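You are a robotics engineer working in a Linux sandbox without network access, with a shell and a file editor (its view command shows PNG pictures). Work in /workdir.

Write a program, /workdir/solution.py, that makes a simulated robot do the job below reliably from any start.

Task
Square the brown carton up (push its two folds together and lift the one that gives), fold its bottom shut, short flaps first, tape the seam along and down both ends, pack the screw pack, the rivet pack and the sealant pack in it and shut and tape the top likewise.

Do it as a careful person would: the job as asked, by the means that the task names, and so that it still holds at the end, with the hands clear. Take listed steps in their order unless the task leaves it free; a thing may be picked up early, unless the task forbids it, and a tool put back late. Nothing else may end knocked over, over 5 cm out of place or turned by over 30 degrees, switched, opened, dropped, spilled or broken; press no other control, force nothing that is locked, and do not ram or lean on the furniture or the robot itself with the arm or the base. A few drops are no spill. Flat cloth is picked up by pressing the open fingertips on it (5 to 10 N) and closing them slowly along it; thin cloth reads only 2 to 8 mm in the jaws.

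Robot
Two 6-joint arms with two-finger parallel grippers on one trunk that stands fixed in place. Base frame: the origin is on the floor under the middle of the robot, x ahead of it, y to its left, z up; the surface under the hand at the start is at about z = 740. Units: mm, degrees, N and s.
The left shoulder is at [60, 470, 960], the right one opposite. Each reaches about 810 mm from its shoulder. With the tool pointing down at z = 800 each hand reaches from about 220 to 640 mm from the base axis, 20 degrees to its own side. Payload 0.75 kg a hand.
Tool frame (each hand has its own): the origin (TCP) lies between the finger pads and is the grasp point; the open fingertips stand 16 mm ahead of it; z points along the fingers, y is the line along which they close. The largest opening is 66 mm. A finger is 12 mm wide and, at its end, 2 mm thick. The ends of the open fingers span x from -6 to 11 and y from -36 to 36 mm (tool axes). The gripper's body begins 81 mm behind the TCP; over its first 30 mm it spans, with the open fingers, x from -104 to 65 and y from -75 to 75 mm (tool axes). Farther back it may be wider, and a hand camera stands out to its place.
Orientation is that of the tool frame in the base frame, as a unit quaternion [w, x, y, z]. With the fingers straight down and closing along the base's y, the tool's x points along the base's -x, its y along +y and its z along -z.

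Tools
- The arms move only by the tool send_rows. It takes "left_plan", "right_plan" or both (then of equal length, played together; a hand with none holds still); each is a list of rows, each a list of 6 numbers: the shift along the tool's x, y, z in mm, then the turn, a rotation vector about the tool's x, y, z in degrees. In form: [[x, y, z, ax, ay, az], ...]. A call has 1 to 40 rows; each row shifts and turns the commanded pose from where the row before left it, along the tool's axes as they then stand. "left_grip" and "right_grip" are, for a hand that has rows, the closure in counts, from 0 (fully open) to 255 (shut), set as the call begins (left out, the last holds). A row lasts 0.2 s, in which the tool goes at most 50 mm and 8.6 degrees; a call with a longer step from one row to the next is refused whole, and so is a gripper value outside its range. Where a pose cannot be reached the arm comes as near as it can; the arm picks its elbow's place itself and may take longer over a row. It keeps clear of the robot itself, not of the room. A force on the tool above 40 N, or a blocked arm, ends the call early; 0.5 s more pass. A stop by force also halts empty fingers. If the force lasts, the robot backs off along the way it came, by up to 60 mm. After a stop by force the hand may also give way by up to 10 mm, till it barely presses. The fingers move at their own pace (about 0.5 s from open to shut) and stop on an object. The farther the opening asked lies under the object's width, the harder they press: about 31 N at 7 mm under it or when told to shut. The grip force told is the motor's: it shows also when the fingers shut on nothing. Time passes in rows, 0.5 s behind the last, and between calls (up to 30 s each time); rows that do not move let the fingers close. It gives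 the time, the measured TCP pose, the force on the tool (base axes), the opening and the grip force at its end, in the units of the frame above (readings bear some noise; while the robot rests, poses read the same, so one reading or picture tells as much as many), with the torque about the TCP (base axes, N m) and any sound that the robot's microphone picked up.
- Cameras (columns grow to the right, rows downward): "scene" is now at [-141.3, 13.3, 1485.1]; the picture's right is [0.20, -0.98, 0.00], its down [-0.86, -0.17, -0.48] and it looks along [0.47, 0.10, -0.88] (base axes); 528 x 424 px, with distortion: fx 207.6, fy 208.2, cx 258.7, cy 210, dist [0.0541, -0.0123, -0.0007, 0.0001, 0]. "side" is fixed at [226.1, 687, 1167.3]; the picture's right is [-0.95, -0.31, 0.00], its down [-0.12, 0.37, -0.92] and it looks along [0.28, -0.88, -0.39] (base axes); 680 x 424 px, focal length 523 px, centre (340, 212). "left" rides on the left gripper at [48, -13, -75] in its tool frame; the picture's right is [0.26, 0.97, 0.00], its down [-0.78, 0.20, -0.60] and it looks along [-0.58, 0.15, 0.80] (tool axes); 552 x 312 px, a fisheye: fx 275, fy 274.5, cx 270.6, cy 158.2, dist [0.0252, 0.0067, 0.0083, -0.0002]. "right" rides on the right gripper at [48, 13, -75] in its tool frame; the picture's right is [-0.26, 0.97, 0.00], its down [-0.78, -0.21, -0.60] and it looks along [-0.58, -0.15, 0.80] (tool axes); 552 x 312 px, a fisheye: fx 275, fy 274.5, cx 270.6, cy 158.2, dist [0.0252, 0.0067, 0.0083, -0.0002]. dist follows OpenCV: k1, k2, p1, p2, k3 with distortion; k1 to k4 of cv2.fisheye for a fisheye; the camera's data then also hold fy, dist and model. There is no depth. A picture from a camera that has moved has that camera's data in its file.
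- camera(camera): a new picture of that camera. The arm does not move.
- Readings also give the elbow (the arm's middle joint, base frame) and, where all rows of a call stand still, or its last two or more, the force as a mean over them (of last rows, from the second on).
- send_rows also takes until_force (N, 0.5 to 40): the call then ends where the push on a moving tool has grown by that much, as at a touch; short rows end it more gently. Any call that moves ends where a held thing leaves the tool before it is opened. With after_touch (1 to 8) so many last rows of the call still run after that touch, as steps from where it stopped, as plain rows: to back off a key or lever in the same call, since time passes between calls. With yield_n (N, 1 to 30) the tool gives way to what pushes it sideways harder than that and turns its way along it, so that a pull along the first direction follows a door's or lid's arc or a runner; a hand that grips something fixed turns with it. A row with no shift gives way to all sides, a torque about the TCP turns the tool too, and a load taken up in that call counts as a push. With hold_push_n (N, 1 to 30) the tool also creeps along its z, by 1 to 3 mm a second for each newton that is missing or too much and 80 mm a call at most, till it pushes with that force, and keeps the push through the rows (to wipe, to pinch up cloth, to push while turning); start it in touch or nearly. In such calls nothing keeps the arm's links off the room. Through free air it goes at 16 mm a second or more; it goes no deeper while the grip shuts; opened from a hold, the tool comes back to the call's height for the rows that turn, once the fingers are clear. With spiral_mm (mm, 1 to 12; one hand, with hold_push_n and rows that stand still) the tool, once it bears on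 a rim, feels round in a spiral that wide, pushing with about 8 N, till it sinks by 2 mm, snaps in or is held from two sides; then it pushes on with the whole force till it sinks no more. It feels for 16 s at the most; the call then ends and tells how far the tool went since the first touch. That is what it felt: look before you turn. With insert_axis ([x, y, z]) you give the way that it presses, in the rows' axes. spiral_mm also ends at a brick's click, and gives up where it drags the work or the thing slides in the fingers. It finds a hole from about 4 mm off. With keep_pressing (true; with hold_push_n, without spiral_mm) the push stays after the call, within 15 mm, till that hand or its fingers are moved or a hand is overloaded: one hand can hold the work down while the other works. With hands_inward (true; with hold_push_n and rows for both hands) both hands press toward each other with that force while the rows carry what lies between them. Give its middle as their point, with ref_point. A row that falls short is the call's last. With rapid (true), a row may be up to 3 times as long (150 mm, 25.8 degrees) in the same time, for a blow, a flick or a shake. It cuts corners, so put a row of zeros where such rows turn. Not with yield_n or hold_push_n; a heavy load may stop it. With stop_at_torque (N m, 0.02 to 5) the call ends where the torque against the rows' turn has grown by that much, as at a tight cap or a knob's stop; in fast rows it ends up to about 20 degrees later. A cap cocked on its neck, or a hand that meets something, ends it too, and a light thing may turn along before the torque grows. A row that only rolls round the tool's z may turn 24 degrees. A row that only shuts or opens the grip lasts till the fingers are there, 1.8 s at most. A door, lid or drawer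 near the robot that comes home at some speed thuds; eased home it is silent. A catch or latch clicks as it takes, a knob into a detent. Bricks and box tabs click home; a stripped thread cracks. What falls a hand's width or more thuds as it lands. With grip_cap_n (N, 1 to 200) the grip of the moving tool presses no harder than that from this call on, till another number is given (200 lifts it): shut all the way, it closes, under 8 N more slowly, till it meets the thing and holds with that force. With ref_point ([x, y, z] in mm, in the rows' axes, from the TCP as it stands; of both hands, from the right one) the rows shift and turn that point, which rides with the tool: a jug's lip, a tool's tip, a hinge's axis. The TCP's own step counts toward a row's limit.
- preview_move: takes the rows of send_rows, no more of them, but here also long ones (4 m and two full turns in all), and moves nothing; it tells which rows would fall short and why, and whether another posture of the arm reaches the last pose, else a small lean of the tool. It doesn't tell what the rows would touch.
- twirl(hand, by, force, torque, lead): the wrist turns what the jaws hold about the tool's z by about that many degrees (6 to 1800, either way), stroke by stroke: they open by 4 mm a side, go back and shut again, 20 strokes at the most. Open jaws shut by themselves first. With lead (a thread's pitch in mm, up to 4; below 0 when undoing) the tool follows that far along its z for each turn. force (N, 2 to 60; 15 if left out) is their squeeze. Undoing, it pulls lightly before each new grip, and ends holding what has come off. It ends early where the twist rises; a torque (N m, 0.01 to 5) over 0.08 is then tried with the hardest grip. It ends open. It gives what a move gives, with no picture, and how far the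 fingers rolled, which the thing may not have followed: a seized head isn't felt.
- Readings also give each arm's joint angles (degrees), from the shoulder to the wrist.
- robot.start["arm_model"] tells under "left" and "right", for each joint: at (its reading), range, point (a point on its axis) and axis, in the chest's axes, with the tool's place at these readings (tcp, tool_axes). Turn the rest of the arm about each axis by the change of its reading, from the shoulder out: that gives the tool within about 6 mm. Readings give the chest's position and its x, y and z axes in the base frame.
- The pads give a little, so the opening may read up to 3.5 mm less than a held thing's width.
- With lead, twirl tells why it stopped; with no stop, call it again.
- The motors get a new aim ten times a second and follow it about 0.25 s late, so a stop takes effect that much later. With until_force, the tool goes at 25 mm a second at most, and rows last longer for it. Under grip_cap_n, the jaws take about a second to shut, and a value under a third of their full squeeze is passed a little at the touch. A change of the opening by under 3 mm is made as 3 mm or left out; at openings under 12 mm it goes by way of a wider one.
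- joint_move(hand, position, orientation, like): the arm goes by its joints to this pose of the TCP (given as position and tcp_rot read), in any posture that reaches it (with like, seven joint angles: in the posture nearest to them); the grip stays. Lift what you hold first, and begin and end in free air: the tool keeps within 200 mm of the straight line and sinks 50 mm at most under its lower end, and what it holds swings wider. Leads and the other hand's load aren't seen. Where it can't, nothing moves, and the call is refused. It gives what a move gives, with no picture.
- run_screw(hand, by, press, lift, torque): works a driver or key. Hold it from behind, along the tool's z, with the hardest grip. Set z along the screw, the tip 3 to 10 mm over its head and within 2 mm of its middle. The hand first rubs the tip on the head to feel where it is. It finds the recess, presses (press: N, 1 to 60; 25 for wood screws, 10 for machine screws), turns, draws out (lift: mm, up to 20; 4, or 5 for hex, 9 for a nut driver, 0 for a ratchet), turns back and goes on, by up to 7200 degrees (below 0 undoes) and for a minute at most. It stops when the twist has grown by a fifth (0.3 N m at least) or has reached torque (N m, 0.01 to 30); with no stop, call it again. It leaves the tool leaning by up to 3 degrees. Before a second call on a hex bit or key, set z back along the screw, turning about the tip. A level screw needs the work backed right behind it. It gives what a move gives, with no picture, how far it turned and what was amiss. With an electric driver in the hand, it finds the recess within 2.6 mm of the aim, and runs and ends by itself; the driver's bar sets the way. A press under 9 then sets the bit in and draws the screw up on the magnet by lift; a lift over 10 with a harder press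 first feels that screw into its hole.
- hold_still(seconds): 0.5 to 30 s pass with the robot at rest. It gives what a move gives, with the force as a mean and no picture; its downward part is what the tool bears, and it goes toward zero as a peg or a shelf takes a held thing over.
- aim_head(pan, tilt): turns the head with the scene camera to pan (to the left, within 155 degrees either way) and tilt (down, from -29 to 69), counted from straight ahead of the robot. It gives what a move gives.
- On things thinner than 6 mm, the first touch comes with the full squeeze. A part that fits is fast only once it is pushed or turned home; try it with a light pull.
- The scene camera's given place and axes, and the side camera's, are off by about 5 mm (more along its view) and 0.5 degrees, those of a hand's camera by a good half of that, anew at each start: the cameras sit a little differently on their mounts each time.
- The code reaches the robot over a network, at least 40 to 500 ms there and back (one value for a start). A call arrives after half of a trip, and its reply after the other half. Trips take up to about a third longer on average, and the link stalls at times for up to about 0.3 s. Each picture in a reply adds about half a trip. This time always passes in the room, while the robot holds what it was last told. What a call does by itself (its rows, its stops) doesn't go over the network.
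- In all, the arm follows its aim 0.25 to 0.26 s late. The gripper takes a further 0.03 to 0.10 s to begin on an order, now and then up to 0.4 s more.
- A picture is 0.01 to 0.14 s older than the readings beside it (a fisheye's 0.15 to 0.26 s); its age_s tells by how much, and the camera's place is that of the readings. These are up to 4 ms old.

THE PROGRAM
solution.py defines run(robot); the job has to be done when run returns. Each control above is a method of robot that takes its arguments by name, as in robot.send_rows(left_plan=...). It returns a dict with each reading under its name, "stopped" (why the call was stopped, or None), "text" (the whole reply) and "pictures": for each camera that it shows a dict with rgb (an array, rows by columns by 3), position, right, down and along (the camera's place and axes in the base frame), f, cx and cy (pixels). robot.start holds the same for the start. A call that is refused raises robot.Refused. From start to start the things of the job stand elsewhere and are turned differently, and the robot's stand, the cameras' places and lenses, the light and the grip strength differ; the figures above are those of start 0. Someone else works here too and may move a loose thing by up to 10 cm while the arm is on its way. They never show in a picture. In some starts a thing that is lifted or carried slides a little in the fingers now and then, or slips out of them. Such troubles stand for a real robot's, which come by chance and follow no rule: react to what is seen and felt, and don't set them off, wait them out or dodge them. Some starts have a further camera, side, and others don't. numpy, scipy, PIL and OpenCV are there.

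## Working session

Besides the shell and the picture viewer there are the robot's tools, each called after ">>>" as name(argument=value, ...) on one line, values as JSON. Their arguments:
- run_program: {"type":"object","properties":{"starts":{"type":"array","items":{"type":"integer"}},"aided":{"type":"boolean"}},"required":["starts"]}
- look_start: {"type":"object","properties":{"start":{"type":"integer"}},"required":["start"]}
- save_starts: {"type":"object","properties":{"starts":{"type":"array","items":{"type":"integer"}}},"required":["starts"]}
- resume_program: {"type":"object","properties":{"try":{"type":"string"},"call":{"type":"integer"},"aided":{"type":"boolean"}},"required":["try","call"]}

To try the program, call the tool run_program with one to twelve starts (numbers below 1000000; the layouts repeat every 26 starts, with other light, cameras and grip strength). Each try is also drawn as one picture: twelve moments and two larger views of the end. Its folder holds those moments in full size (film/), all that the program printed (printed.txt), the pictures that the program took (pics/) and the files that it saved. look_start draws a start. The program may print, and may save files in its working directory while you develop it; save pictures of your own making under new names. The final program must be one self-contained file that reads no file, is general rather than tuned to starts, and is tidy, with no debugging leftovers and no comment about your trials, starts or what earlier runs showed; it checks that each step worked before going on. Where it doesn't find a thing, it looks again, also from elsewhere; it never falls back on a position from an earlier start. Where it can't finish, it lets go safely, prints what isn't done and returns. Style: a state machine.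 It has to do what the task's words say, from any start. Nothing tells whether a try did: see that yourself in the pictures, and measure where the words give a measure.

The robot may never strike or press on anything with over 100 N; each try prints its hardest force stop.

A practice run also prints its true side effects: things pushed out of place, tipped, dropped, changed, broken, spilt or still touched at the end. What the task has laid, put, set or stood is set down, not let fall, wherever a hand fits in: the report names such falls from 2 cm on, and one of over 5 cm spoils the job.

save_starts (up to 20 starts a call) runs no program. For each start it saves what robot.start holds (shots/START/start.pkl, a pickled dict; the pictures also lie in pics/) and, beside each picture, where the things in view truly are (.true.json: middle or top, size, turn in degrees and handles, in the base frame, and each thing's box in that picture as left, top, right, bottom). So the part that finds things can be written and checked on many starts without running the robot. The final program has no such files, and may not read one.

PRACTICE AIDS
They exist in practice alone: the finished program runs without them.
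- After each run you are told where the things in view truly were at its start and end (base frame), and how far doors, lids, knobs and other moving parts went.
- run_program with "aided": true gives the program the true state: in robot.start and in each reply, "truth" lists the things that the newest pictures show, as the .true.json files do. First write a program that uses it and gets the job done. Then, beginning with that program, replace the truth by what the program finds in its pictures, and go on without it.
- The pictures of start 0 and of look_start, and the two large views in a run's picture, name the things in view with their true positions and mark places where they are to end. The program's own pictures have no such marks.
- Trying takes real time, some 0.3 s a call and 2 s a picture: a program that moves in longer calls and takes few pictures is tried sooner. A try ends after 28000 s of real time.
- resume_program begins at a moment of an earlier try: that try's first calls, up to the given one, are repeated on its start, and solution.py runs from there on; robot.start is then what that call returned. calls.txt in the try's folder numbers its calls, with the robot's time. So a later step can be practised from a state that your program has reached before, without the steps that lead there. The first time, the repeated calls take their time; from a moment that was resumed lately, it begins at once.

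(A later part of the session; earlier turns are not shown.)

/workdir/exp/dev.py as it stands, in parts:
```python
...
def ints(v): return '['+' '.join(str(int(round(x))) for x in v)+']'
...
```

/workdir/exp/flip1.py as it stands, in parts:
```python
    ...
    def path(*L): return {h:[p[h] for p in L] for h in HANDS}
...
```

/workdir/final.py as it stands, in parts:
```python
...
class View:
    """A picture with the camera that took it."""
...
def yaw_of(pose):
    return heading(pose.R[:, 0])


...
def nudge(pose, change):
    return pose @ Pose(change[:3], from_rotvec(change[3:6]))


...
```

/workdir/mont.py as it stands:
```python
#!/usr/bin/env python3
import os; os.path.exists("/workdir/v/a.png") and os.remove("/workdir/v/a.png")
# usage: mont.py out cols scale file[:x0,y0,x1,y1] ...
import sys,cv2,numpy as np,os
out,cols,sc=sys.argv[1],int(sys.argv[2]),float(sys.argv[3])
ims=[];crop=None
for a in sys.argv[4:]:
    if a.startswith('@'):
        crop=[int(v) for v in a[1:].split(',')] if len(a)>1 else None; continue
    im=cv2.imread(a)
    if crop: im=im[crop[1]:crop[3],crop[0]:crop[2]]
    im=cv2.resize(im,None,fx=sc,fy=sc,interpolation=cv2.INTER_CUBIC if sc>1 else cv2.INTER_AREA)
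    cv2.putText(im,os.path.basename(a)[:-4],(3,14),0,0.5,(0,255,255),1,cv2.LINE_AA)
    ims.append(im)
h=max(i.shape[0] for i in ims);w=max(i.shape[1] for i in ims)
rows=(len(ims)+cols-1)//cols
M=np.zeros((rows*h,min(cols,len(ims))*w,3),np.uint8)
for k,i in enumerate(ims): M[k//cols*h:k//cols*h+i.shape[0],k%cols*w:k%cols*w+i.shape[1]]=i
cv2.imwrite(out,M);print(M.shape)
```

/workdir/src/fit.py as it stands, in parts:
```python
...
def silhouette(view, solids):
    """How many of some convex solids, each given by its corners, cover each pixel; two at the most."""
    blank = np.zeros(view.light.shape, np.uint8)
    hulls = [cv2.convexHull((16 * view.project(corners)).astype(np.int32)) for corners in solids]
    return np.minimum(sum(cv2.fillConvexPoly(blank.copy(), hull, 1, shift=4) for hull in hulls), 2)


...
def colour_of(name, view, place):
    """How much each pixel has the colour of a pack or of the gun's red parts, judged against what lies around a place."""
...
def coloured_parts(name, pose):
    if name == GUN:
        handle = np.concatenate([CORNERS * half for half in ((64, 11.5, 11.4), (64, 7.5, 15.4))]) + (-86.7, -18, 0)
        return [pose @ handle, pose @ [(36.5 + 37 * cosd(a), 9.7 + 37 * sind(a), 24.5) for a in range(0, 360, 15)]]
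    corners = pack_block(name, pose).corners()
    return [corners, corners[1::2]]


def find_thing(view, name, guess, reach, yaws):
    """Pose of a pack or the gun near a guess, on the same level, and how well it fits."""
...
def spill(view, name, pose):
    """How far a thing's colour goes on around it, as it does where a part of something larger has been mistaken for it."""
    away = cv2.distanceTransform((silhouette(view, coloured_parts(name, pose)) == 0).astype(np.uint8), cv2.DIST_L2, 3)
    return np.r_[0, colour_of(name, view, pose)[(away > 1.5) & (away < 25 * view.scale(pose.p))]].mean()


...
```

```bash
cd /workdir && cat src/senses.py src/flaps.py
```

```text
# ---------------------------------------------------------------- knowing where things are

GAZE = dict(pan=-20, tilt=50)
BENCH_MIDDLE = on_bench(450, -200, 0)
GUN_AREAS = [(on_bench(440, y, 0) + 29 * Z, 200) for y in (-580, -380)]
PACK_AREAS = [*[(on_bench(x, y, 0), 110) for y in (60, 250, -130, -320) for x in (380, 550)], (Pose((60, 0, TABLE)), 130)]


def in_clear_view(pixels):
    """Which pixels of a hand camera's picture lie beside the fingers."""
    u, v = pixels[..., 0], pixels[..., 1]
    return (np.abs(u - 275) < 265) & (v > 8) & (v < 304) & ((v < 80) | (np.abs(u - 272) < 60 + 0.2 * v))


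def facing(hand, eye, target, roll, nod):
    """Tool pose from which the hand's camera, at `eye`, sees a target some degrees above the middle of its picture."""
    tool = Pose(eye, axes(target - eye, x=turn(Z, roll) @ X)) @ MOUNT[hand].inv()
    return tool.about(eye, tool.R[:, 1], -nod)


class Senses:
    def __init__(self, robot):
        self.robot = robot
        self.arms = Arms(robot)
        self.mount, self.scene_error, self.calibrated = dict(MOUNT), np.zeros(6), False
        self.flat, self.carton, self.seat, self.things = None, None, None, {}

    def look(self, camera):
        if camera != "scene":
            self.arms.read(self.robot.hold_still(seconds=0.5))
        arms, view = self.arms, View(self.robot.camera(camera=camera)["pictures"][camera])
        if camera == "scene":
            view.pose = nudge(view.pose, self.scene_error)
            view.hide(ball for h in HANDS for ball in arm_balls(h, arms.joints(h), arms.width[h]))
        else:
            view.pose = arms.at(camera) @ self.mount[camera]
            view.hidden[:] = ~in_clear_view(np.dstack(np.indices(view.hidden.shape)[::-1]))
        return view

    def park(self, *hands):
        self.arms.go(42, **{h: PARK for h in hands})
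        self.arms.settle(*hands)

    def look_from(self, hand, eye, target):
        """A picture from a parked hand, which takes its camera as near to `eye` as it can and goes back."""
        for short, nod in itertools.product(range(0, 700, 30), (12, 0)):
            tools = [facing(hand, eye + short * unit((SHOULDER[hand] - eye) * (1, 1, 0)), target, roll, nod) for roll in range(0, 360, 10)]
            options = [q for tool in tools if (q := self.arms.solve(hand, tool, PARK, margin=8)) is not None and q[4] > 15]
            if options:
                self.arms.go(42, grip={hand: OPEN}, **{hand: min(options, key=lambda q: np.abs(q - PARK).sum())})
                view = self.look(hand)
                self.park(hand)
                return view
        return self.look(hand)

    def views(self, place):
        """Pictures of a place, for as long as more are asked for: from the head, with the head turned to it, and from the hands."""
        yield self.look("scene")
        self.robot.aim_head(pan=heading(place.p + 140 * X), tilt=58)
        view = self.look("scene")
        self.robot.aim_head(**GAZE)
        yield view
        for hand in HANDS:
            if self.arms.parked(hand):
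                yield self.look_from(hand, vec(*place.p[:2], 1090), place.p)

    def see_flat(self):
        for view in self.views(BENCH_MIDDLE):
            self.flat = search_flat(view)
            if self.flat:
                return self.flat
        raise Trouble("the flat carton is not to be seen")

    def see(self, *names):
        """Finds packs or the gun, wherever they lie."""
        areas, yaws, missing = GUN_AREAS if GUN in names else PACK_AREAS, range(-90, 270 if GUN in names else 90, 12), list(names)
        for view in self.views(areas[0][0]):
            for name in list(missing):
                found = [find_thing(view, name, *area, yaws) for area in areas]
                pose, fit = max(((pose, share - 1.5 * spill(view, name, pose)) for pose, share in found), key=lambda entry: entry[1])
                if fit > 0.55:
                    self.things[name] = pose
                    missing.remove(name)
            if not missing:
                return
        raise Trouble(f"the {missing[0]} is not to be seen")

    def see_closely(self, name, hand):
        """The pose of a thing that has to lie still under the hand that is about to take it."""
        view, last = self.look(hand), self.things[name]
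        pose, share = max((find_thing(view, name, last, reach, range(-12, 13, 6)) for reach in (0, 40)), key=lambda found: found[1])
        check(share > 0.38 and np.linalg.norm(pose.p - last.p) < 25, f"the {name} is no longer where it was")
        return pose

    def see_seat(self):
        """How the gun sits in the right hand: its droop, and how far it has slid along and across its handle."""
        view, tool = self.look("right"), self.arms.at("right")
        red = ramp(view.red - view.yellow, 0.08, 0.25) * ramp(view.light, 0.15, 0.25)

        def covered(seat):
            gun = tool @ Pose(seat[3] * Y, turn(Z, seat[4])) @ holding_gun(Pose(), *seat[:3]).inv()
            return red[silhouette(view, coloured_parts(GUN, gun)) > 0]

        def misfit(seat):
            return (0.45 - covered(seat)).sum() + 60 * np.minimum((seat[1:] / (8, 5, 3, 3)) ** 2, (9, 99, 99, 99)).sum()

        seat = min((vec(droop, along, 0, 0, 0) for droop in range(-40, 66, 4) for along in range(0, 105, 8)), key=misfit)
        seat = minimize(misfit, seat, method="Nelder-Mead", options=dict(initial_simplex=seat + 4 * np.eye(6, 5), xatol=0.1, fatol=3)).x
        log("      seat", seat, covered(seat).mean())
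        if covered(seat).mean() < 0.6:
            raise Trouble("the tape gun is not in the hand")
        self.seat = seat[:3]
        return self.seat

    def see_carton(self, corners=(0,), **expected):
        """Finds the carton, which has to have the shape that is expected of it."""
        guess = self.carton.but(**expected)
        for view in self.views(guess.place):
            for reach, yaws in ((40, (-4, 0, 4)), (130, range(-24, 25, 6))):
                carton, share = find_carton(view, guess, reach, yaws, corners)
                if share > 0.62 and abs(carton.corner - guess.corner) < max(corners) + 12:
                    self.carton = carton
                    return carton
        raise Trouble("the carton is not as it should be")

    def see_contents(self):
        """The packs that lie in the open carton."""
        place = self.see_carton().place
        view = self.look_from("right", place.p + 340 * Z, place.p)
        inside = lambda image: view.ground_map(image.astype(np.float32) * (1 - view.hidden), place + 38 * Z, (116, 80), 2)
        white = (np.abs(view.brown) < 0.25) & (view.light > 1.4 * np.median(inside(view.light)))
        colours = {"screw pack": view.brown < -0.15, "rivet pack": view.yellow - 1.5 * view.red > 0.35, "sealant pack": white}
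        log("      contents", *[int(4 * inside(c).sum()) for c in colours.values()])
        return [name for name, colour in colours.items() if inside(colour).sum() > 0.48 * PACKS[name][0] * PACKS[name][1]]

    def see_tape(self, hand):
        """Whether tape runs from the middle of the seam and down the end wall on a hand's side: it is browner than card, or it glares."""
        top, s = self.carton.top(), OWN_SIDE[hand]
        view = self.look_from(hand, top @ (s * 240, 0, 100), top @ (s * 105, 0, -15))

        def gain(image, places):
            pixels = view.project(top @ [[(s * x, y, z) for y in range(-75, 76, 5)] for x, z in places])
            values, card = sample(image, pixels), (sample(view.brown, pixels) > 0.11) & (np.abs(np.arange(-75, 76, 5)) > 40)
            return np.median(values[:, 11:20], axis=1) / np.median(np.r_[1, values[card]])

        seam, wall = [(x, 2 * BOARD) for x in (5, 35, 70, 100)], [(END + 2, z) for z in (-10, -20, -30)]
        log("      tape", ints(100 * gain(view.brown, seam)), ints(100 * gain(view.light, seam)), ints(100 * gain(view.brown, wall)))
        return np.maximum(gain(view.brown, seam), gain(view.light, seam)).min() > 1.08 and gain(view.brown, wall).min() > 1.25

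    def recognise(self, shapes, reach, yaws):
        """Of (changes, meaning) finds the changes to the carton that explain its picture best, and tells their meaning."""
        for view in self.views(self.carton.place):
            found = [(*find_carton(view, self.carton.but(**changes), reach, yaws, (-6, 6)), meaning) for changes, meaning in shapes]
            carton, share, meaning = max(found, key=lambda entry: support(view, entry[0]) * (1 + entry[1]))
            log("      recognise", *[f"{str(getattr(m, '__name__', m))[:8]}:{support(view, c):.0f}/{s:.2f}" for c, s, m in found])
            if share > 0.62:
                self.carton = carton
                return meaning
        raise Trouble("the carton cannot be made out")

    def viewpoints(self, hand):
        """Joint angles from which a hand's camera sees the flat carton, each as unlike the ones before as can be."""
        view, middle = View(self.robot.start["pictures"][hand]), self.flat @ FLAT_MIDDLE
        found, random = [], np.random.default_rng(0)
        for *eye, roll, nod in random.uniform((220, -560, 1020, 0, 4), (520, 160, 1180, 360, 18), (1500, 5)):
            tool = facing(hand, vec(*eye), middle, roll, nod)
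            q = self.arms.solve(hand, tool, PARK, margin=12)
            if q is None or q[4] < 25 or abs(q[3]) > 70 or abs(q[5]) > 120 or tool.p[0] > 520:
                continue
            view.pose = tool @ MOUNT[hand]
            seen = in_clear_view(view.project(self.flat @ FLAT_TOP.points)).mean()
            found.append((np.linalg.norm(middle - eye) / 600 - seen, q))
        found, chosen = [q for _, q in sorted(found, key=lambda f: f[0])[:60]], []
        while found and len(chosen) < 9:
            chosen.append(max(found, key=lambda q: min((np.abs((q - c) * (2, 1, 1, 1, 1, 0.5)).sum() for c in chosen), default=0)))
        return sorted(chosen[:6], key=lambda q: q[5]) + chosen[6:]

    def calibrate(self):
        """Learns the arms' and cameras' errors from pictures of the flat carton, which has to lie still meanwhile."""
        flat = self.see_flat()
        fit = Calibration(self.look("scene"), flat)
        for hand in HANDS:
            for q in self.viewpoints(hand):
                self.arms.move(step=45, **{hand: q})
                fit.add(hand, self.arms.joints(hand), self.look(hand))
                if fit.count(hand) == 6:
                    break
            self.park(hand)
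        fit.solve()
        log(fit.zero, fit.flat.p)
        if np.linalg.norm(self.see_flat().p - flat.p) > 8 or min(map(fit.count, HANDS)) < 3:
            raise Trouble("the pictures of the flat carton do not agree")
        self.arms.zero, self.mount, self.scene_error, self.calibrated = fit.zero, fit.mount, fit.scene_error, True
# ---------------------------------------------------------------- tool poses
# Frames of the carton have x along the seam to the right, y away from the robot and z up; `top` lies amid its upper opening.
# The left hand works the left short flap and the near long one, the right hand the other two.

OWN_SIDE = {"left": -1, "right": 1}
ROLLER, ROLLER_RADIUS = vec(141.5, -51, 0), 12.5      # these points are in the tape gun's frame
AT_WALL = END + BOARD / 2 + ROLLER_RADIUS
GUN_HANDLE, GUN_BALANCE, GUN_WEIGHT = vec(-43, -17.9, -2), vec(20, 0, 0), 4.5
PAD_TWIST = 3.5                                       # degrees of the gun's twist that prise the fingers apart by 1 mm


def slanted(hand, tilt, camera_side=-X):
    """A tool that points down and leans out over its own end of the carton."""
    return axes((-OWN_SIDE[hand] * sind(tilt), 0, -cosd(tilt)), x=camera_side)


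def touching(frame, point, R, force=(0, 0, 0)):
    """Tool pose with the fingertips exerting a force at a point, all given in a frame."""
    return (frame @ tip_at(point, R)).pushing(frame.R @ force, frame @ point)


def on_pack(pack, pitch=0, lean=0, roll=0):
    """The jaws close across a pack; the tool is pitched along it, and leans across it where that is the only way to reach."""
    R = turn(X, lean) @ turn(Y, pitch) @ turn(Z, roll) @ axes(-Z, x=X)
    return pack @ Pose(max(22, 17 + abs(lean) / 3) * Z - R @ (3, 0, 9), R)


def before_taking(pose):
    """From here the hand's camera sees what the tool is to take."""
    return pose + 70 * Z + 35 * unit(pose.R[:, 0] * (1, 1, 0))


def on_flat(point, yaw, force=(0, 0, 0)):
    """The right hand's fingertips on a point of the flat carton, the tool leaning toward its shoulder."""
    out = (point - SHOULDER["right"]) * (1, 1, 0)
    tilt = np.interp(np.linalg.norm(out), (480, 720), (5, 45))
    return touching(Pose(), point, turn(np.cross(out, Z), tilt) @ turn(Z, yaw) @ axes(-Z, x=-X), force)


def on_left_fold(flat, gap=0.0, height=0.0, tilt=36, force=(0, 0, 0)):
    """One of the left hand's fingertips rests on the bench; the other, a board's thickness above, meets the fold at its crease."""
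    return touching(flat, vec(-END - 2 - gap, 0, 2.7 + height), slanted("left", tilt, -Y), force)


def on_right_fold(flat, corner, tilt, force=0.0, gap=0.0):
    """The sides of the right hand's fingers bear on the fold that rises, pushing along the carton's diagonal."""
    fold, R = vec(END, 0, 4) + (np.interp(corner, (20, 80), (168, 175)) + gap) * vec(cosd(corner), 0, sind(corner)), slanted("right", tilt, X)
    contact = vec(np.interp(corner, (20, 60), (-5, -7)), 0, np.interp(corner, (20, 60), (9, 0)))
    return (flat @ Pose(fold - R @ contact, R)).pushing(-force * flat.R @ vec(cosd(corner / 2), 0, sind(corner / 2)))


def pinching(carton, x=25, tilt=20):
    """The right hand holds the far flap from above."""
    return carton.pose() @ Pose(85 * carton.across() + (x, BOARD / 2, RIM + 36), slanted("right", tilt, X))


def on_left_wall(carton, gap=0.0):
    wall = carton.top() @ Pose(-120 * X, turn(Z, carton.corner - 90))
    return touching(wall, vec(-BOARD - 2 - gap, -40, -20), turn(Z, 45 - carton.corner / 2) @ slanted("left", 80))


def on_short_flap(top, hand, angle, y=0.0, tilt=None, gap=4.0, force=0.0):
    s = OWN_SIDE[hand]
    along, inward = vec(-s * sind(angle), 0, cosd(angle)), vec(-s * cosd(angle), 0, -sind(angle))
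    point = vec(s * END, y, 0) + np.interp(angle, (45, 90), (73, 56)) * along - gap * inward
    return touching(top, point, slanted(hand, tilt or 48 - angle / 6), force * inward)


def on_long_flap(top, hand, angle, spread=0.0, force=0.0, out=80.0):
    """With the fingers spread, only the outer one bears on the flap."""
    s = OWN_SIDE[hand]
    along, inward = vec(0, -s * sind(angle), cosd(angle)), vec(0, -s * cosd(angle), -sind(angle))
    point = vec(s * out, s * (SIDE - spread / 2), BOARD) + np.interp(angle, (20, 80), (66, 54)) * along - 6 * inward
    return touching(top, point, slanted(hand, 35), force * inward)


def forking(top, hand, angle, force=0.0):
    """The jaws lie on both faces of the long flap, and the inner finger bears on the short flap."""
    s = OWN_SIDE[hand]
    point = vec(s * (END - 45 * sind(angle)), s * SIDE, 7 + 45 * cosd(angle) - 10 * (angle < 0))
    return touching(top, point, slanted(hand, 50), -force * Z)


def bending(top, hand, angle, loose=0.0, force=0.0):
    """The fork turned in about the long flap's crease; a loose one reaches deeper and keeps its inner finger at the wall."""
    s = OWN_SIDE[hand]
    fork = forking(top, hand, 90 + 8 * loose * ramp(angle, 45, 25)) + s * 4 * loose * top.R[:, 1]
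    return fork.about(top @ (0, s * SIDE, BOARD), top.R[:, 0], s * angle).pushing(-force * Z)


def on_near_flap(top):
    return touching(top, vec(-93, -SIDE, 42), slanted("left", 50))


def on_far_corner(top, height=0.0, force=0.0):
    """The left hand lies low behind the seam and holds the shut carton down."""
    return touching(top, vec(-95, 58, 12.4 + height), turn(Z, -34) @ slanted("left", 70), -force * Z)


def on_end_wall(place, hand, y, z, roll, gap=0.0, force=0.0):
    s = OWN_SIDE[hand]
    R = turn(Z, -max(s, 0) * (2 + gap / 4)) @ turn(Y, -5 * s) @ turn(X, roll) @ axes(-s * X, x=-Z)
    return touching(place, vec(s * (END + 3 + gap), y, z), R, -s * force * X)


def by_end_wall(top, hand, gap, height, force=0.0):
    s = OWN_SIDE[hand]
    return touching(top, vec(s * (END + 5 + gap), 0, height - 35), slanted(hand, 55), -s * force * X)


def holding_gun(gun, droop=0.0, along=0.0, across=0.0):
    return gun @ Pose(GUN_HANDLE - (along, 0, across), axes((sind(droop), 0, -cosd(droop)), x=X)).back(9)


def propping_gun(angle, droop=0.0, height=0.0):
    """The gun points down toward the right shoulder at an angle, with its nose at a height over the bench."""
    handle = SHOULDER["right"] * (1, 1, 0) + turn(Z, -5) @ (500, 0, BENCH + 197 * sind(angle) + 25 * cosd(angle) + height)
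    gun = Pose(handle, turn(Z, 175) @ turn(Y, angle)) @ Pose(-GUN_HANDLE)
    return holding_gun(gun, droop)


def laying_gun(angle, along):
    """The gun, held near the end of its handle, is raised by an angle about its nose, which rests on the bench."""
    lying = Pose(SHOULDER["right"] * (1, 1, 0) + turn(Z, -8) @ (415, 0, BENCH + 29), turn(Z, 172))
    return holding_gun(lying.about(lying @ (154, 0, -27), lying.R[:, 1], angle), angle / 2, along)


def rolling(top, seat, twist, x, z, lean, push=(0, 0)):
    """The gun's roller lies across the seam at x, z over the shut flaps and pushes along x and z; its handle leans to the left."""
    R, roller = top.R @ axes(-Y, x=(sind(lean), 0, -cosd(lean))), top @ (x, 0, z + 1.5 * BOARD)
    gun = Pose(roller - R @ ROLLER, R)
    tool = holding_gun(gun, *seat).about(gun @ GUN_HANDLE, R[:, 2], twist)
    return tool.pushing(GUN_WEIGHT * Z, gun @ GUN_BALANCE).pushing(top.R @ (push[0], 0, push[1]), roller)


def roller_height(top, tool, seat, twist):
    gun = tool @ holding_gun(Pose(), *seat).inv()
    return (gun.about(gun @ GUN_HANDLE, gun.R[:, 2], -twist) @ ROLLER - top.p)[2] - 1.5 * BOARD
```

```bash
cd /workdir && wc runs/105*/log.txt | tail -13; grep -a "!!" runs/105*/log.txt | cut -c6-200
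```

```text
   543   7066  31736 runs/105_start224/log.txt
   113   1619   7059 runs/105_start225/log.txt
   513   6608  29689 runs/105_start226/log.txt
   496   6314  28458 runs/105_start227/log.txt
   268   3551  16477 runs/105_start228/log.txt
   509   6583  29654 runs/105_start229/log.txt
   491   6411  28814 runs/105_start230/log.txt
   503   6477  29275 runs/105_start231/log.txt
   506   6492  29200 runs/105_start232/log.txt
   846   9944  45530 runs/105_start240/log.txt
   538   6856  30814 runs/105_start242/log.txt
   544   7102  31960 runs/105_start31/log.txt
  5870  75023 338666 total
105_start224/log.txt:!! dev.Trouble: the screw pack has not come along
105_start224/log.txt:!! DONE
105_start225/log.txt:!! dev.Trouble: the sealant pack is no longer where it was
105_start225/log.txt:!! dev.Trouble: the sealant pack is not to be seen
105_start225/log.txt:!! dev.Trouble: the sealant pack is not to be seen
105_start225/log.txt:!! dev.Trouble: the sealant pack is not to be seen
105_start225/log.txt:!! gave up
105_start226/log.txt:!! DONE
105_start227/log.txt:!! DONE
105_start228/log.txt:!! dev.Trouble: the carton is not as it should be
105_start228/log.txt:!! dev.Trouble: the right hand cannot get to [ 591. -262. 1004.]
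105_start228/log.txt:!! dev.Trouble: the carton cannot be made out
105_start228/log.txt:!! dev.Trouble: the carton cannot be made out
105_start228/log.txt:!! gave up
105_start229/log.txt:!! DONE
105_start230/log.txt:!! DONE
105_start231/log.txt:!! DONE
105_start232/log.txt:!! DONE
105_start240/log.txt:!! DONE
105_start242/log.txt:!! DONE
105_start31/log.txt:!! dev.Trouble: the rivet pack is no longer where it was
105_start31/log.txt:!! DONE
```

```bash
cd /workdir && grep -a -n "^!!" runs/105_start225/log.txt | head -2; sed -n '25,113p' runs/105_start225/log.txt | sed 's/ *\[gun[^]]*t0\]//' | tr -s ' ' | cut -c1-170 | grep -v "^ truth@[0-9]*:$" | tail -60
```

```text
68:!! dev.Trouble: the sealant pack is no longer where it was
83:!! dev.Trouble: the sealant pack is not to be seen
#80 t139 L[419 90 916] e[1 1 -5] a0 F[0 0 -3] w47 g16
#81 t143 L[81 0 928] e[-2 0 -6] a1 F[1 -8 -2] w47 g15
#82 t144 L[81 -1 878] e[-2 -1 -1] a0 F[0 -1 1] w47 g15
#83 t145 L[81 -1 865] e[-2 -1 -1] a0 F[0 0 2] w47 g15
#84 t146 L[81 0 865] e[-2 0 -1] a0 F[0 -2 1] w61
#85 t148 L[81 -2 933] e[-2 -2 -1] a0 F[0 -1 -3] w61
#86 t152 L[374 470 1174] e[0 0 -1] a0 F[3 -1 2] w61
== checkpoint 87 after clear_bench
-- clear_bench
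 scr [81 -91 833 0] err [5 -4 1] riv [82 -1 833 -1] err [4 -3 0] sea [527 -25 740 75] err [4 1 1] fit 0.0 0.0 0.0 0.0 0.0 0.0 0.55 0.36 1.0 0.0 0.0 0.0 0.0 0.0 0.0 0.0 0.
#89 t162 R[523 -24 927] e[-4 3 6] a0 F[-10 -6 -1] w65
#90 t164 R[517 -60 838] e[-1 0 -3] a0 F[7 5 -1] w65
 close sea [527 -25 740 75] err [-72 29 -8] moved [0 0] fit 0.0 0.21
 141, in clear_bench 105, in take 92, in see_closely 18, in check
!! dev.Trouble: the sealant pack is no longer where it was
 truth@94: [carton 495 -259 742 y-110 t0]
== checkpoint 95 after clear_bench
-- recover
#96 t168 L[373 471 1174] e[-1 1 -1] a0 F[2 0 1] w61 R[516 -60 837] e[-2 0 -4] a0 F[5 3 -2] w65
#97 t172 R[507 -98 1074] e[-1 -2 4] a1 F[-9 -6 -4] w65
#98 t175 R[372 -468 1177] e[-2 2 2] a0 F[4 -1 3] w65
== checkpoint 99 after recover
-- clear_bench
#104 t188 L[392 65 1004] e[-1 -1 2] a1 F[-7 5 -2] w66
#107 t193 L[373 471 1176] e[-1 1 1] a0 F[4 -2 3] w66
#108 t199 R[382 47 1006] e[-4 -1 4] a1 F[-6 -8 -4] w65
#111 t204 R[370 -469 1177] e[-4 1 2] a0 F[3 0 4] w65
 scr [81 -91 833 0] riv [82 -1 833 -1] sea [527 -25 740 75] fit 0.0 0.0 0.0 0.0 0.0 0.0 0.5 0.39 1.0 0.0 0.0 0.0 0.0 0.0 0.0 0.0 0.0 1.0 0.38 0.75 0.27 0.21 0.19 0.54 0.4
 130, in clear_bench 86, in see
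!! dev.Trouble: the sealant pack is not to be seen
 truth@113: [carton 495 -259 742 y-110 t0]
== checkpoint 114 after clear_bench
-- recover
#115 t208 L[371 472 1175] e[-3 2 0] a0 F[2 -1 1] w66 R[369 -470 1176] e[-5 0 1] a0 F[3 1 3] w65
== checkpoint 116 after recover
-- clear_bench
#121 t222 L[389 63 1003] e[-3 -3 2] a1 F[-7 6 -2] w66
#124 t226 L[372 468 1175] e[-2 -2 0] a0 F[4 -1 4] w66
#125 t232 R[381 48 1006] e[-5 1 4] a1 F[-6 -9 -3] w65
#128 t237 R[372 -469 1178] e[-2 1 3] a0 F[4 1 4] w65
 scr [81 -91 833 0] riv [82 -1 833 -1] sea [527 -25 740 75] fit 0.0 0.0 0.0 0.0 0.0 0.0 0.53 0.37 1.0 0.0 0.0 0.0 0.0 0.0 0.0 0.0 0.0 1.0 0.38 0.78 0.27 0.12 0.31 0.56 0.
 130, in clear_bench 86, in see
!! dev.Trouble: the sealant pack is not to be seen
 truth@130: [carton 495 -259 742 y-110 t0]
== checkpoint 131 after clear_bench
-- recover
#132 t241 L[371 468 1174] e[-3 -2 0] a0 F[2 0 1] w66 R[371 -470 1177] e[-3 0 2] a1 F[2 0 3] w65
== checkpoint 133 after recover
-- clear_bench
#138 t255 L[390 63 1004] e[-3 -4 3] a1 F[-7 6 -2] w66
#141 t259 L[372 469 1174] e[-2 -1 -1] a0 F[4 0 4] w66
#142 t265 R[382 48 1007] e[-4 1 5] a1 F[-6 -8 -2] w65
#145 t270 R[371 -467 1177] e[-3 3 2] a0 F[4 1 3] w65
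 scr [81 -91 833 0] riv [82 -1 833 -1] sea [527 -25 740 75] fit 0.0 0.0 0.0 0.0 0.0 0.0 0.49 0.37 1.0 0.0 0.0 0.0 0.0 0.0 0.0 0.0 0.0 1.0 0.33 0.73 0.3 0.16 0.26 0.56 0.4
 130, in clear_bench 86, in see
!! dev.Trouble: the sealant pack is not to be seen
 truth@147: [carton 495 -259 742 y-110 t0]
== checkpoint 148 after clear_bench
!! gave up
#149 t274 L[371 470 1174] e[-3 0 -1] a0 F[2 0 0] w66 R[371 -468 1176] e[-3 2 1] a0 F[4 1 2] w65
```

```bash
cd /workdir && ls runs/105_start225/p*.png | tail -16; cat src/fit.py; cat exp/evalsee.py
```

```text
runs/105_start225/p106_left.png
runs/105_start225/p110_right.png
runs/105_start225/p112_scene.png
runs/105_start225/p113_side.png
runs/105_start225/p117_scene.png
runs/105_start225/p119_scene.png
runs/105_start225/p123_left.png
runs/105_start225/p127_right.png
runs/105_start225/p129_scene.png
runs/105_start225/p130_side.png
runs/105_start225/p134_scene.png
runs/105_start225/p136_scene.png
runs/105_start225/p140_left.png
runs/105_start225/p144_right.png
runs/105_start225/p146_scene.png
runs/105_start225/p147_side.png
# ---------------------------------------------------------------- fitting solid things to pictures

def silhouette(view, solids):
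    """How many of some convex solids, each given by its corners, cover each pixel; two at the most."""
    blank = np.zeros(view.light.shape, np.uint8)
    hulls = [cv2.convexHull((16 * view.project(corners)).astype(np.int32)) for corners in solids]
    return np.minimum(sum(cv2.fillConvexPoly(blank.copy(), hull, 1, shift=4) for hull in hulls), 2)


class Fit:
    """Fits a thing to the pixels of its colour. `solids` gives its convex parts for the numbers x, y, yaw and maybe more."""

    def __init__(self, view, colour, solids):
        self.view, self.colour, self.solids = view, colour.astype(np.float32), solids

    def slide(self, numbers, reach):
        """The best place within some millimetres for the silhouette as it is, and its score."""
        view, solids = self.view, self.solids(*numbers)
        cover, middle = silhouette(view, solids), np.concatenate(solids).mean(0)
        around = cv2.distanceTransform((cover == 0).astype(np.uint8), cv2.DIST_L2, 3) < 20 * view.scale(middle)
        (u, v, w, h), r = cv2.boundingRect(around.astype(np.uint8)), int(reach * view.scale(middle))
        if not w:
            return 0.0, numbers
        evidence = np.pad((self.colour - 0.4) * (1 - view.hidden), r)[v:v + h + 2 * r, u:u + w + 2 * r]
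        pattern = np.where(cover > 0, cover, -1.5 * around)[v:v + h, u:u + w].astype(np.float32)
        _, score, _, corner = cv2.minMaxLoc(cv2.matchTemplate(evidence, pattern, cv2.TM_CCORR))
        shift = view.at_height(view.project(middle) + corner - r, middle[2]) - middle
        return score, np.r_[numbers[:2] + shift[:2], numbers[2:]]

    def search(self, guesses, reach):
        rough = sorted((self.slide(vec(*guess), reach) for guess in guesses), key=lambda found: -found[0])
        return max((self.slide(numbers, 15) for _, numbers in rough[:20]), key=lambda found: found[0])[1]

    def rim(self, numbers):
        """Unhidden points of the silhouette's rim, as weights of the solids' corners, with their pixels and outward normals."""
        view, solids = self.view, self.solids(*numbers)
        corners, first, weights, normals = np.concatenate(solids), 0, [], []
        pixels, one = view.project(corners), np.eye(len(corners))
        for solid in solids:
            hull = first + cv2.convexHull(pixels[first:first + len(solid)].astype(np.float32), returnPoints=False).ravel()
            for a, b in zip(hull, np.roll(hull, -1)):
                du, dv = pixels[b] - pixels[a]
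                count = int(np.hypot(du, dv) / 2.5)
                weights += [one[a] + (k + 0.5) / count * (one[b] - one[a]) for k in range(count)]
                normals += [unit((dv, -du)) for _ in range(count)]
            first += len(solid)
        weights, normals = np.array(weights), np.array(normals)
        pixels = view.project(weights @ corners)
        covered = sample(silhouette(view, solids), pixels + (1.5 + 3 * view.scale(corners[0])) * normals) > 0
        free = ~covered & (sample(view.hidden, pixels + 2 * normals, 1) + sample(view.hidden, pixels - 2 * normals, 1) < 0.5)
        return weights[free], pixels[free], normals[free]

    def refine(self, numbers, spread):
        """The numbers with which the rim lies on the colour's border, and the share of the rim that then does."""
        view, start, share = self.view, numbers, 0.0
        near = 1 + view.scale(self.solids(*numbers)[0][0])
        for reach in near * vec(5, 3, 2, 2):
            weights, pixels, normals = self.rim(numbers)
            if len(pixels) < 10:
                return numbers, 0.0
            scan = Scan(pixels, normals, reach)
            at_border = ramp(np.maximum(scan(self.colour, -2), scan(self.colour, -3.5)) - scan(self.colour, 2.5), 0.1, 0.5)
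            step = np.linalg.norm(scan(view.hues, 0.75) - scan(view.hues, -0.75), axis=2)
            i, found, normals = scan.best(np.sqrt(step) * at_border * (scan(view.hidden, 2) < 0.5), 0.25)
            errors = lambda n: ((view.project(weights[i] @ np.concatenate(self.solids(*n))) - found) * normals).sum(1)
            numbers = least_squares(lambda n: np.r_[errors(n) * 3 / reach, (n - start) / spread], numbers, loss="cauchy", x_scale=spread, max_nfev=8).x
            share = (np.abs(errors(numbers)) < near).sum() / len(pixels)
        return numbers, share


def colour_of(name, view, place):
    """How much each pixel has the colour of a pack or of the gun's red parts, judged against what lies around a place."""
    def around(image, percent):
        return np.percentile(np.r_[0, (values := view.ground_map(image * (1 - view.hidden), place, (160, 160), 5))[values != 0]], percent)

    if name == GUN:
        return ramp(view.red - view.yellow, 0.3, 0.6)
    if name == "rivet pack":
        return ramp(view.yellow - 1.5 * view.red, 0.15, 0.5) * ramp(view.red, -0.05, 0.05)
    if name == "screw pack":
        return ramp(around(view.brown, 50) - view.brown, 0.12, 0.35) * ramp(view.light, 0.15, 0.3)
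    white = view.light * (np.abs(view.brown) < 0.22)
    dim, bright = around(white, (50, 98))
    return ramp(white, 0.8 * dim + 0.2 * bright, 0.45 * dim + 0.55 * bright + 1e-3)


def coloured_parts(name, pose):
    if name == GUN:
        handle = np.concatenate([CORNERS * half for half in ((64, 11.5, 11.4), (64, 7.5, 15.4))]) + (-86.7, -18, 0)
        return [pose @ handle, pose @ [(36.5 + 37 * cosd(a), 9.7 + 37 * sind(a), 24.5) for a in range(0, 360, 15)]]
    corners = pack_block(name, pose).corners()
    return [corners, corners[1::2]]


def find_thing(view, name, guess, reach, yaws):
    """Pose of a pack or the gun near a guess, on the same level, and how well it fits."""
    level = lambda x, y, yaw: Pose((x, y, guess.p[2]), turn(Z, yaw))
    fit = Fit(view, colour_of(name, view, guess), lambda *numbers: coloured_parts(name, level(*numbers)))
    numbers = vec(*guess.p[:2], yaw_of(guess))
    for far in (reach, 20) if reach else ():
        numbers = fit.search([(*numbers[:2], yaw_of(guess) + yaw) for yaw in yaws], far)
    numbers, share = fit.refine(numbers, vec(20, 20, 10))
    return level(*numbers), share


def spill(view, name, pose):
    """How far a thing's colour goes on around it, as it does where a part of something larger has been mistaken for it."""
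    away = cv2.distanceTransform((silhouette(view, coloured_parts(name, pose)) == 0).astype(np.uint8), cv2.DIST_L2, 3)
    return np.r_[0, colour_of(name, view, pose)[(away > 1.5) & (away < 25 * view.scale(pose.p))]].mean()


def find_carton(view, guess, reach, yaws=(0,), corners=(0,)):
    """The carton near a guess, with its flaps as in that, and how well it fits."""
    shape = lambda x, y, yaw, corner=guess.corner: guess.but(place=on_bench(x, y, yaw), corner=corner)
    fit = Fit(view, view.card_in_glare, lambda *numbers: [panel.corners() for panel in shape(*numbers).panels()])
    count = 3 + (len(corners) > 1)
    numbers = fit.search([(*guess.place.p[:2], yaw_of(guess.place) + yaw, guess.corner + corner)[:count] for yaw in yaws for corner in corners], reach)
    numbers, share = fit.refine(numbers, vec(20, 20, 8, 10)[:count])
    return shape(*numbers), share


def support(view, carton):
    """By how many pixels of a carton's silhouette those that look like cardboard outnumber the others."""
    covered = silhouette(view, [panel.corners() for panel in carton.panels()]) > 0
    return ((2 * view.card_in_glare - 1) * (1 - view.hidden))[covered].sum()
# candidates of the pack search: share, and colour inside / around
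import sys; sys.path.insert(0,'/workdir/exp')
from dev import *
def load(f):
    p=json.load(open(f[:-4]+'.json')); p['rgb']=cv2.imread(f)[:,:,::-1].copy(); return View(p)
def stats(view,name,pose,place):
    c=colour_of(name,view,place); cover=silhouette(view,coloured_parts(name,pose))>0
    d=cv2.distanceTransform((~cover).astype(np.uint8),cv2.DIST_L2,3); ring=(d>1.5)&(d<25*view.scale(pose.p))
    return c[cover].mean(), c[ring].mean()
if __name__=='__main__':
  for f in sys.argv[1:]:
    view=load(f); print(f)
    for area in PACK_AREAS:
        pose,share=find_thing(view,'sealant pack',*area,range(-90,90,12))
        if share>0.45: print('  ',ints(area[0].p),ints([*pose.p,yaw_of(pose)]),round(share,2),ints(100*np.array(stats(view,'sealant pack',pose,area[0]))))
```

```bash
cd /workdir && ./mont.py v/a.png 2 1 runs/105_start225/p117_scene.png runs/105_start225/p119_scene.png runs/105_start225/p123_left.png runs/105_start225/p127_right.png; ls runs/105_start225/p117* runs/105_start225/pics | head -8; head -30 exp/dev.py
```

```text
(848, 1104, 3)
runs/105_start225/p117_scene.pkl
runs/105_start225/p117_scene.png

runs/105_start225/pics:
000_left.json
000_left.png
000_right.json
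000_right.png
# loads the sources into one namespace
import sys, pickle, json, os, glob
ORDER=open('/workdir/src/ORDER').read().split()
for _n in ORDER: exec(compile(open(f'/workdir/src/{_n}.py').read(),f'/workdir/src/{_n}.py','exec'))
np.set_printoptions(precision=1,suppress=True,linewidth=200)
def log(*a):
    with open('log.txt','a') as f: print(*a,file=f)
def short(n): return ''.join('K' if w=='back' else w[0] for w in n.split())
class Proxy:
    """counts and logs the calls, keeps pictures with the calibrated state"""
    def __init__(s,robot): s.r=robot; s.start=robot.start; s.Refused=robot.Refused; s.n=0; s.job=None; s.seen={}; s.quiet=False; s.ex=[]; s.clock=0
    def __getattr__(s,name):
        def call(**kw):
            r=getattr(s.r,name)(**kw); s.n+=1; j=s.job
            if name=='camera':
                c=kw['camera']; p=r['pictures'][c]; T=r.get('truth') or []
                T={t['name'].replace('brown carton ',''):t for t in (T['things'] if isinstance(T,dict) else T)}; s.seen.update(T)
                cv2.imwrite(f'p{s.n:03d}_{c}.png',np.asarray(p['rgb'])[:,:,::-1])
                pickle.dump(dict(pic=p,truth=T,cam=c,at={h:j.arms.at(h) for h in HANDS},q={h:j.arms.joints(h) for h in HANDS},w=j.arms.width,state=state(j)[0]),open(f'p{s.n:03d}_{c}.pkl','wb'))
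            elif name=='send_rows':
                s.seen={}; s.clock=r['clock']; s.last=r
                s.ex+=[l.replace('the force on the tool ','').split('; the comm')[0].replace('approached as far as the arm can','').replace(' (1 is at the shoulder)','').replace('(the readings are from after the stop)','') for l in r['text'].split('\n') if not l.startswith(('clock','left_','right_','chest','head','left joints','right joints','stops so far'))]
            return r
        return call
def ints(v): return '['+' '.join(str(int(round(x))) for x in v)+']'
_move=Arms.move
def _logged(a,*p,**k):
    P=a.robot; P.ex=[]; ok=_move(a,*p,**k); o=f"#{P.n} t{P.clock:.0f}"
    for h in HANDS:
        if h in k or h in (k.get('grip') or {}):
```

View /workdir/v/a.png

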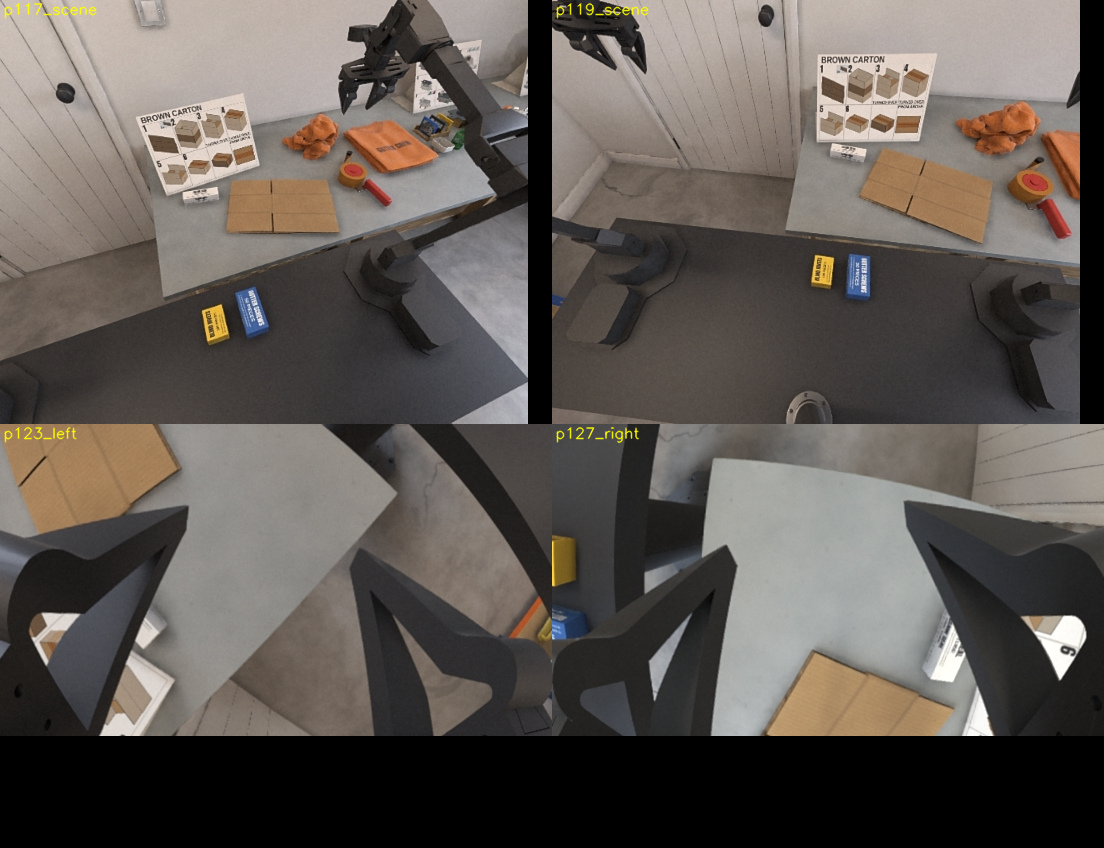

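```bash
cd /workdir && cat > exp/evalsee2.py <<'E'
import sys; sys.path.insert(0,'/workdir/exp')
from dev import *
def load(f):
    if f.endswith('pkl'):
        d=pickle.load(open(f,'rb')); v=View(d['pic']); st=d['state']; v.pose=nudge(v.pose,st['scene_error']) if isinstance(st,dict) and 'scene_error' in st else v.pose; return v,d['truth'].get('sealant pack',{}).get('centre')
    p=json.load(open(f[:-4]+'.json')); p['rgb']=cv2.imread(f)[:,:,::-1].copy(); return View(p),None
for f in sys.argv[1:]:
    view,t=load(f); print(f,t)
    for area in PACK_AREAS:
        pose,share=find_thing(view,'sealant pack',*area,range(-90,90,12))
        if share>0.4:
            c=colour_of('sealant pack',view,pose); cover=silhouette(view,coloured_parts('sealant pack',pose))>0
            print('  ',ints(area[0].p),ints([*pose.p,yaw_of(pose)]),round(share,2),'spill',round(spill(view,'sealant pack',pose),2),'in',round(c[cover].mean(),2),'brown',round((view.brown[cover]>0.3).mean(),2))
E
ls runs/103_start240/pics | grep scene.png | head -12 | tr '\n' ' '; python3 exp/evalsee2.py runs/105_start225/p117_scene.pkl runs/105_start225/p119_scene.pkl runs/105_start225/p134_scene.pkl $(ls runs/105_start240/p*scene.pkl | sed -n '4,7p')
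```

```text
000_scene.png 007_scene.png 008_scene.png 059_scene.png 060_scene.png 084_scene.png 106_scene.png 116_scene.png 125_scene.png 134_scene.png 143_scene.png 152_scene.png runs/105_start225/p117_scene.pkl [602.0, -54.0, 757.0]
   [550 60 740] [604 -52 740 -94] 0.78 spill 0.17 in 0.45 brown 0.0
   [550 -130 740] [707 -86 740 -81] 0.56 spill 0.22 in 0.82 brown 0.0
   [380 -320 740] [307 -235 740 69] 0.48 spill 0.55 in 0.9 brown 0.0
   [550 -320 740] [708 -264 740 -92] 0.46 spill 0.13 in 0.58 brown 0.0
runs/105_start225/p119_scene.pkl [602.0, -54.0, 757.0]
   [380 60 740] [506 -50 740 81] 0.5 spill 0.0 in 0.0 brown 0.0
   [550 60 740] [605 -51 740 -95] 0.75 spill 0.15 in 0.45 brown 0.0
   [550 -130 740] [721 -173 740 -82] 0.52 spill 0.18 in 0.77 brown 0.01
   [380 -320 740] [299 -252 740 68] 0.5 spill 0.49 in 0.97 brown 0.0
   [550 -320 740] [709 -263 740 -88] 0.45 spill 0.14 in 0.59 brown 0.0
runs/105_start225/p134_scene.pkl [602.0, -54.0, 757.0]
   [550 60 740] [603 -52 740 -94] 0.73 spill 0.16 in 0.46 brown 0.0
   [550 -130 740] [708 -86 740 -81] 0.56 spill 0.23 in 0.83 brown 0.0
   [380 -320 740] [306 -237 740 69] 0.48 spill 0.53 in 0.92 brown 0.0
runs/105_start240/p048_scene.pkl [571.0, -24.0, 757.0]
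   [550 60 740] [576 -32 740 83] 0.72 spill 0.0 in 0.49 brown 0.0
   [550 -130 740] [576 -32 740 83] 0.7 spill 0.0 in 0.5 brown 0.0
   [550 -320 740] [730 -335 740 -91] 0.85 spill 0.14 in 0.55 brown 0.02
   [60 0 833] [225 32 833 -91] 0.43 spill 0.3 in 0.91 brown 0.0
runs/105_start240/p067_scene.pkl [571.0, -24.0, 757.0]
   [550 60 740] [577 -32 740 83] 0.77 spill 0.0 in 0.49 brown 0.0
   [550 -130 740] [576 -31 740 83] 0.72 spill 0.0 in 0.49 brown 0.0
   [550 -320 740] [731 -337 740 -92] 0.73 spill 0.14 in 0.55 brown 0.02
runs/105_start240/p086_scene.pkl [571.0, -24.0, 757.0]
   [550 60 740] [577 -32 740 83] 0.77 spill 0.0 in 0.49 brown 0.0
   [550 -130 740] [576 -32 740 83] 0.7 spill 0.0 in 0.49 brown 0.0
   [380 -320 740] [376 -334 740 -88] 0.52 spill 0.31 in 0.62 brown 0.0
   [550 -320 740] [731 -336 740 -90] 0.73 spill 0.14 in 0.56 brown 0.01
runs/105_start240/p107_scene.pkl [76.0, 91.0, 850.0]
   [550 -130 740] [734 -62 740 -84] 0.63 spill 0.14 in 0.69 brown 0.0
   [550 -320 740] [731 -336 740 -90] 0.73 spill 0.14 in 0.56 brown 0.01
   [60 0 833] [84 85 833 0] 0.93 spill 0.0 in 0.85 brown 0.0
```

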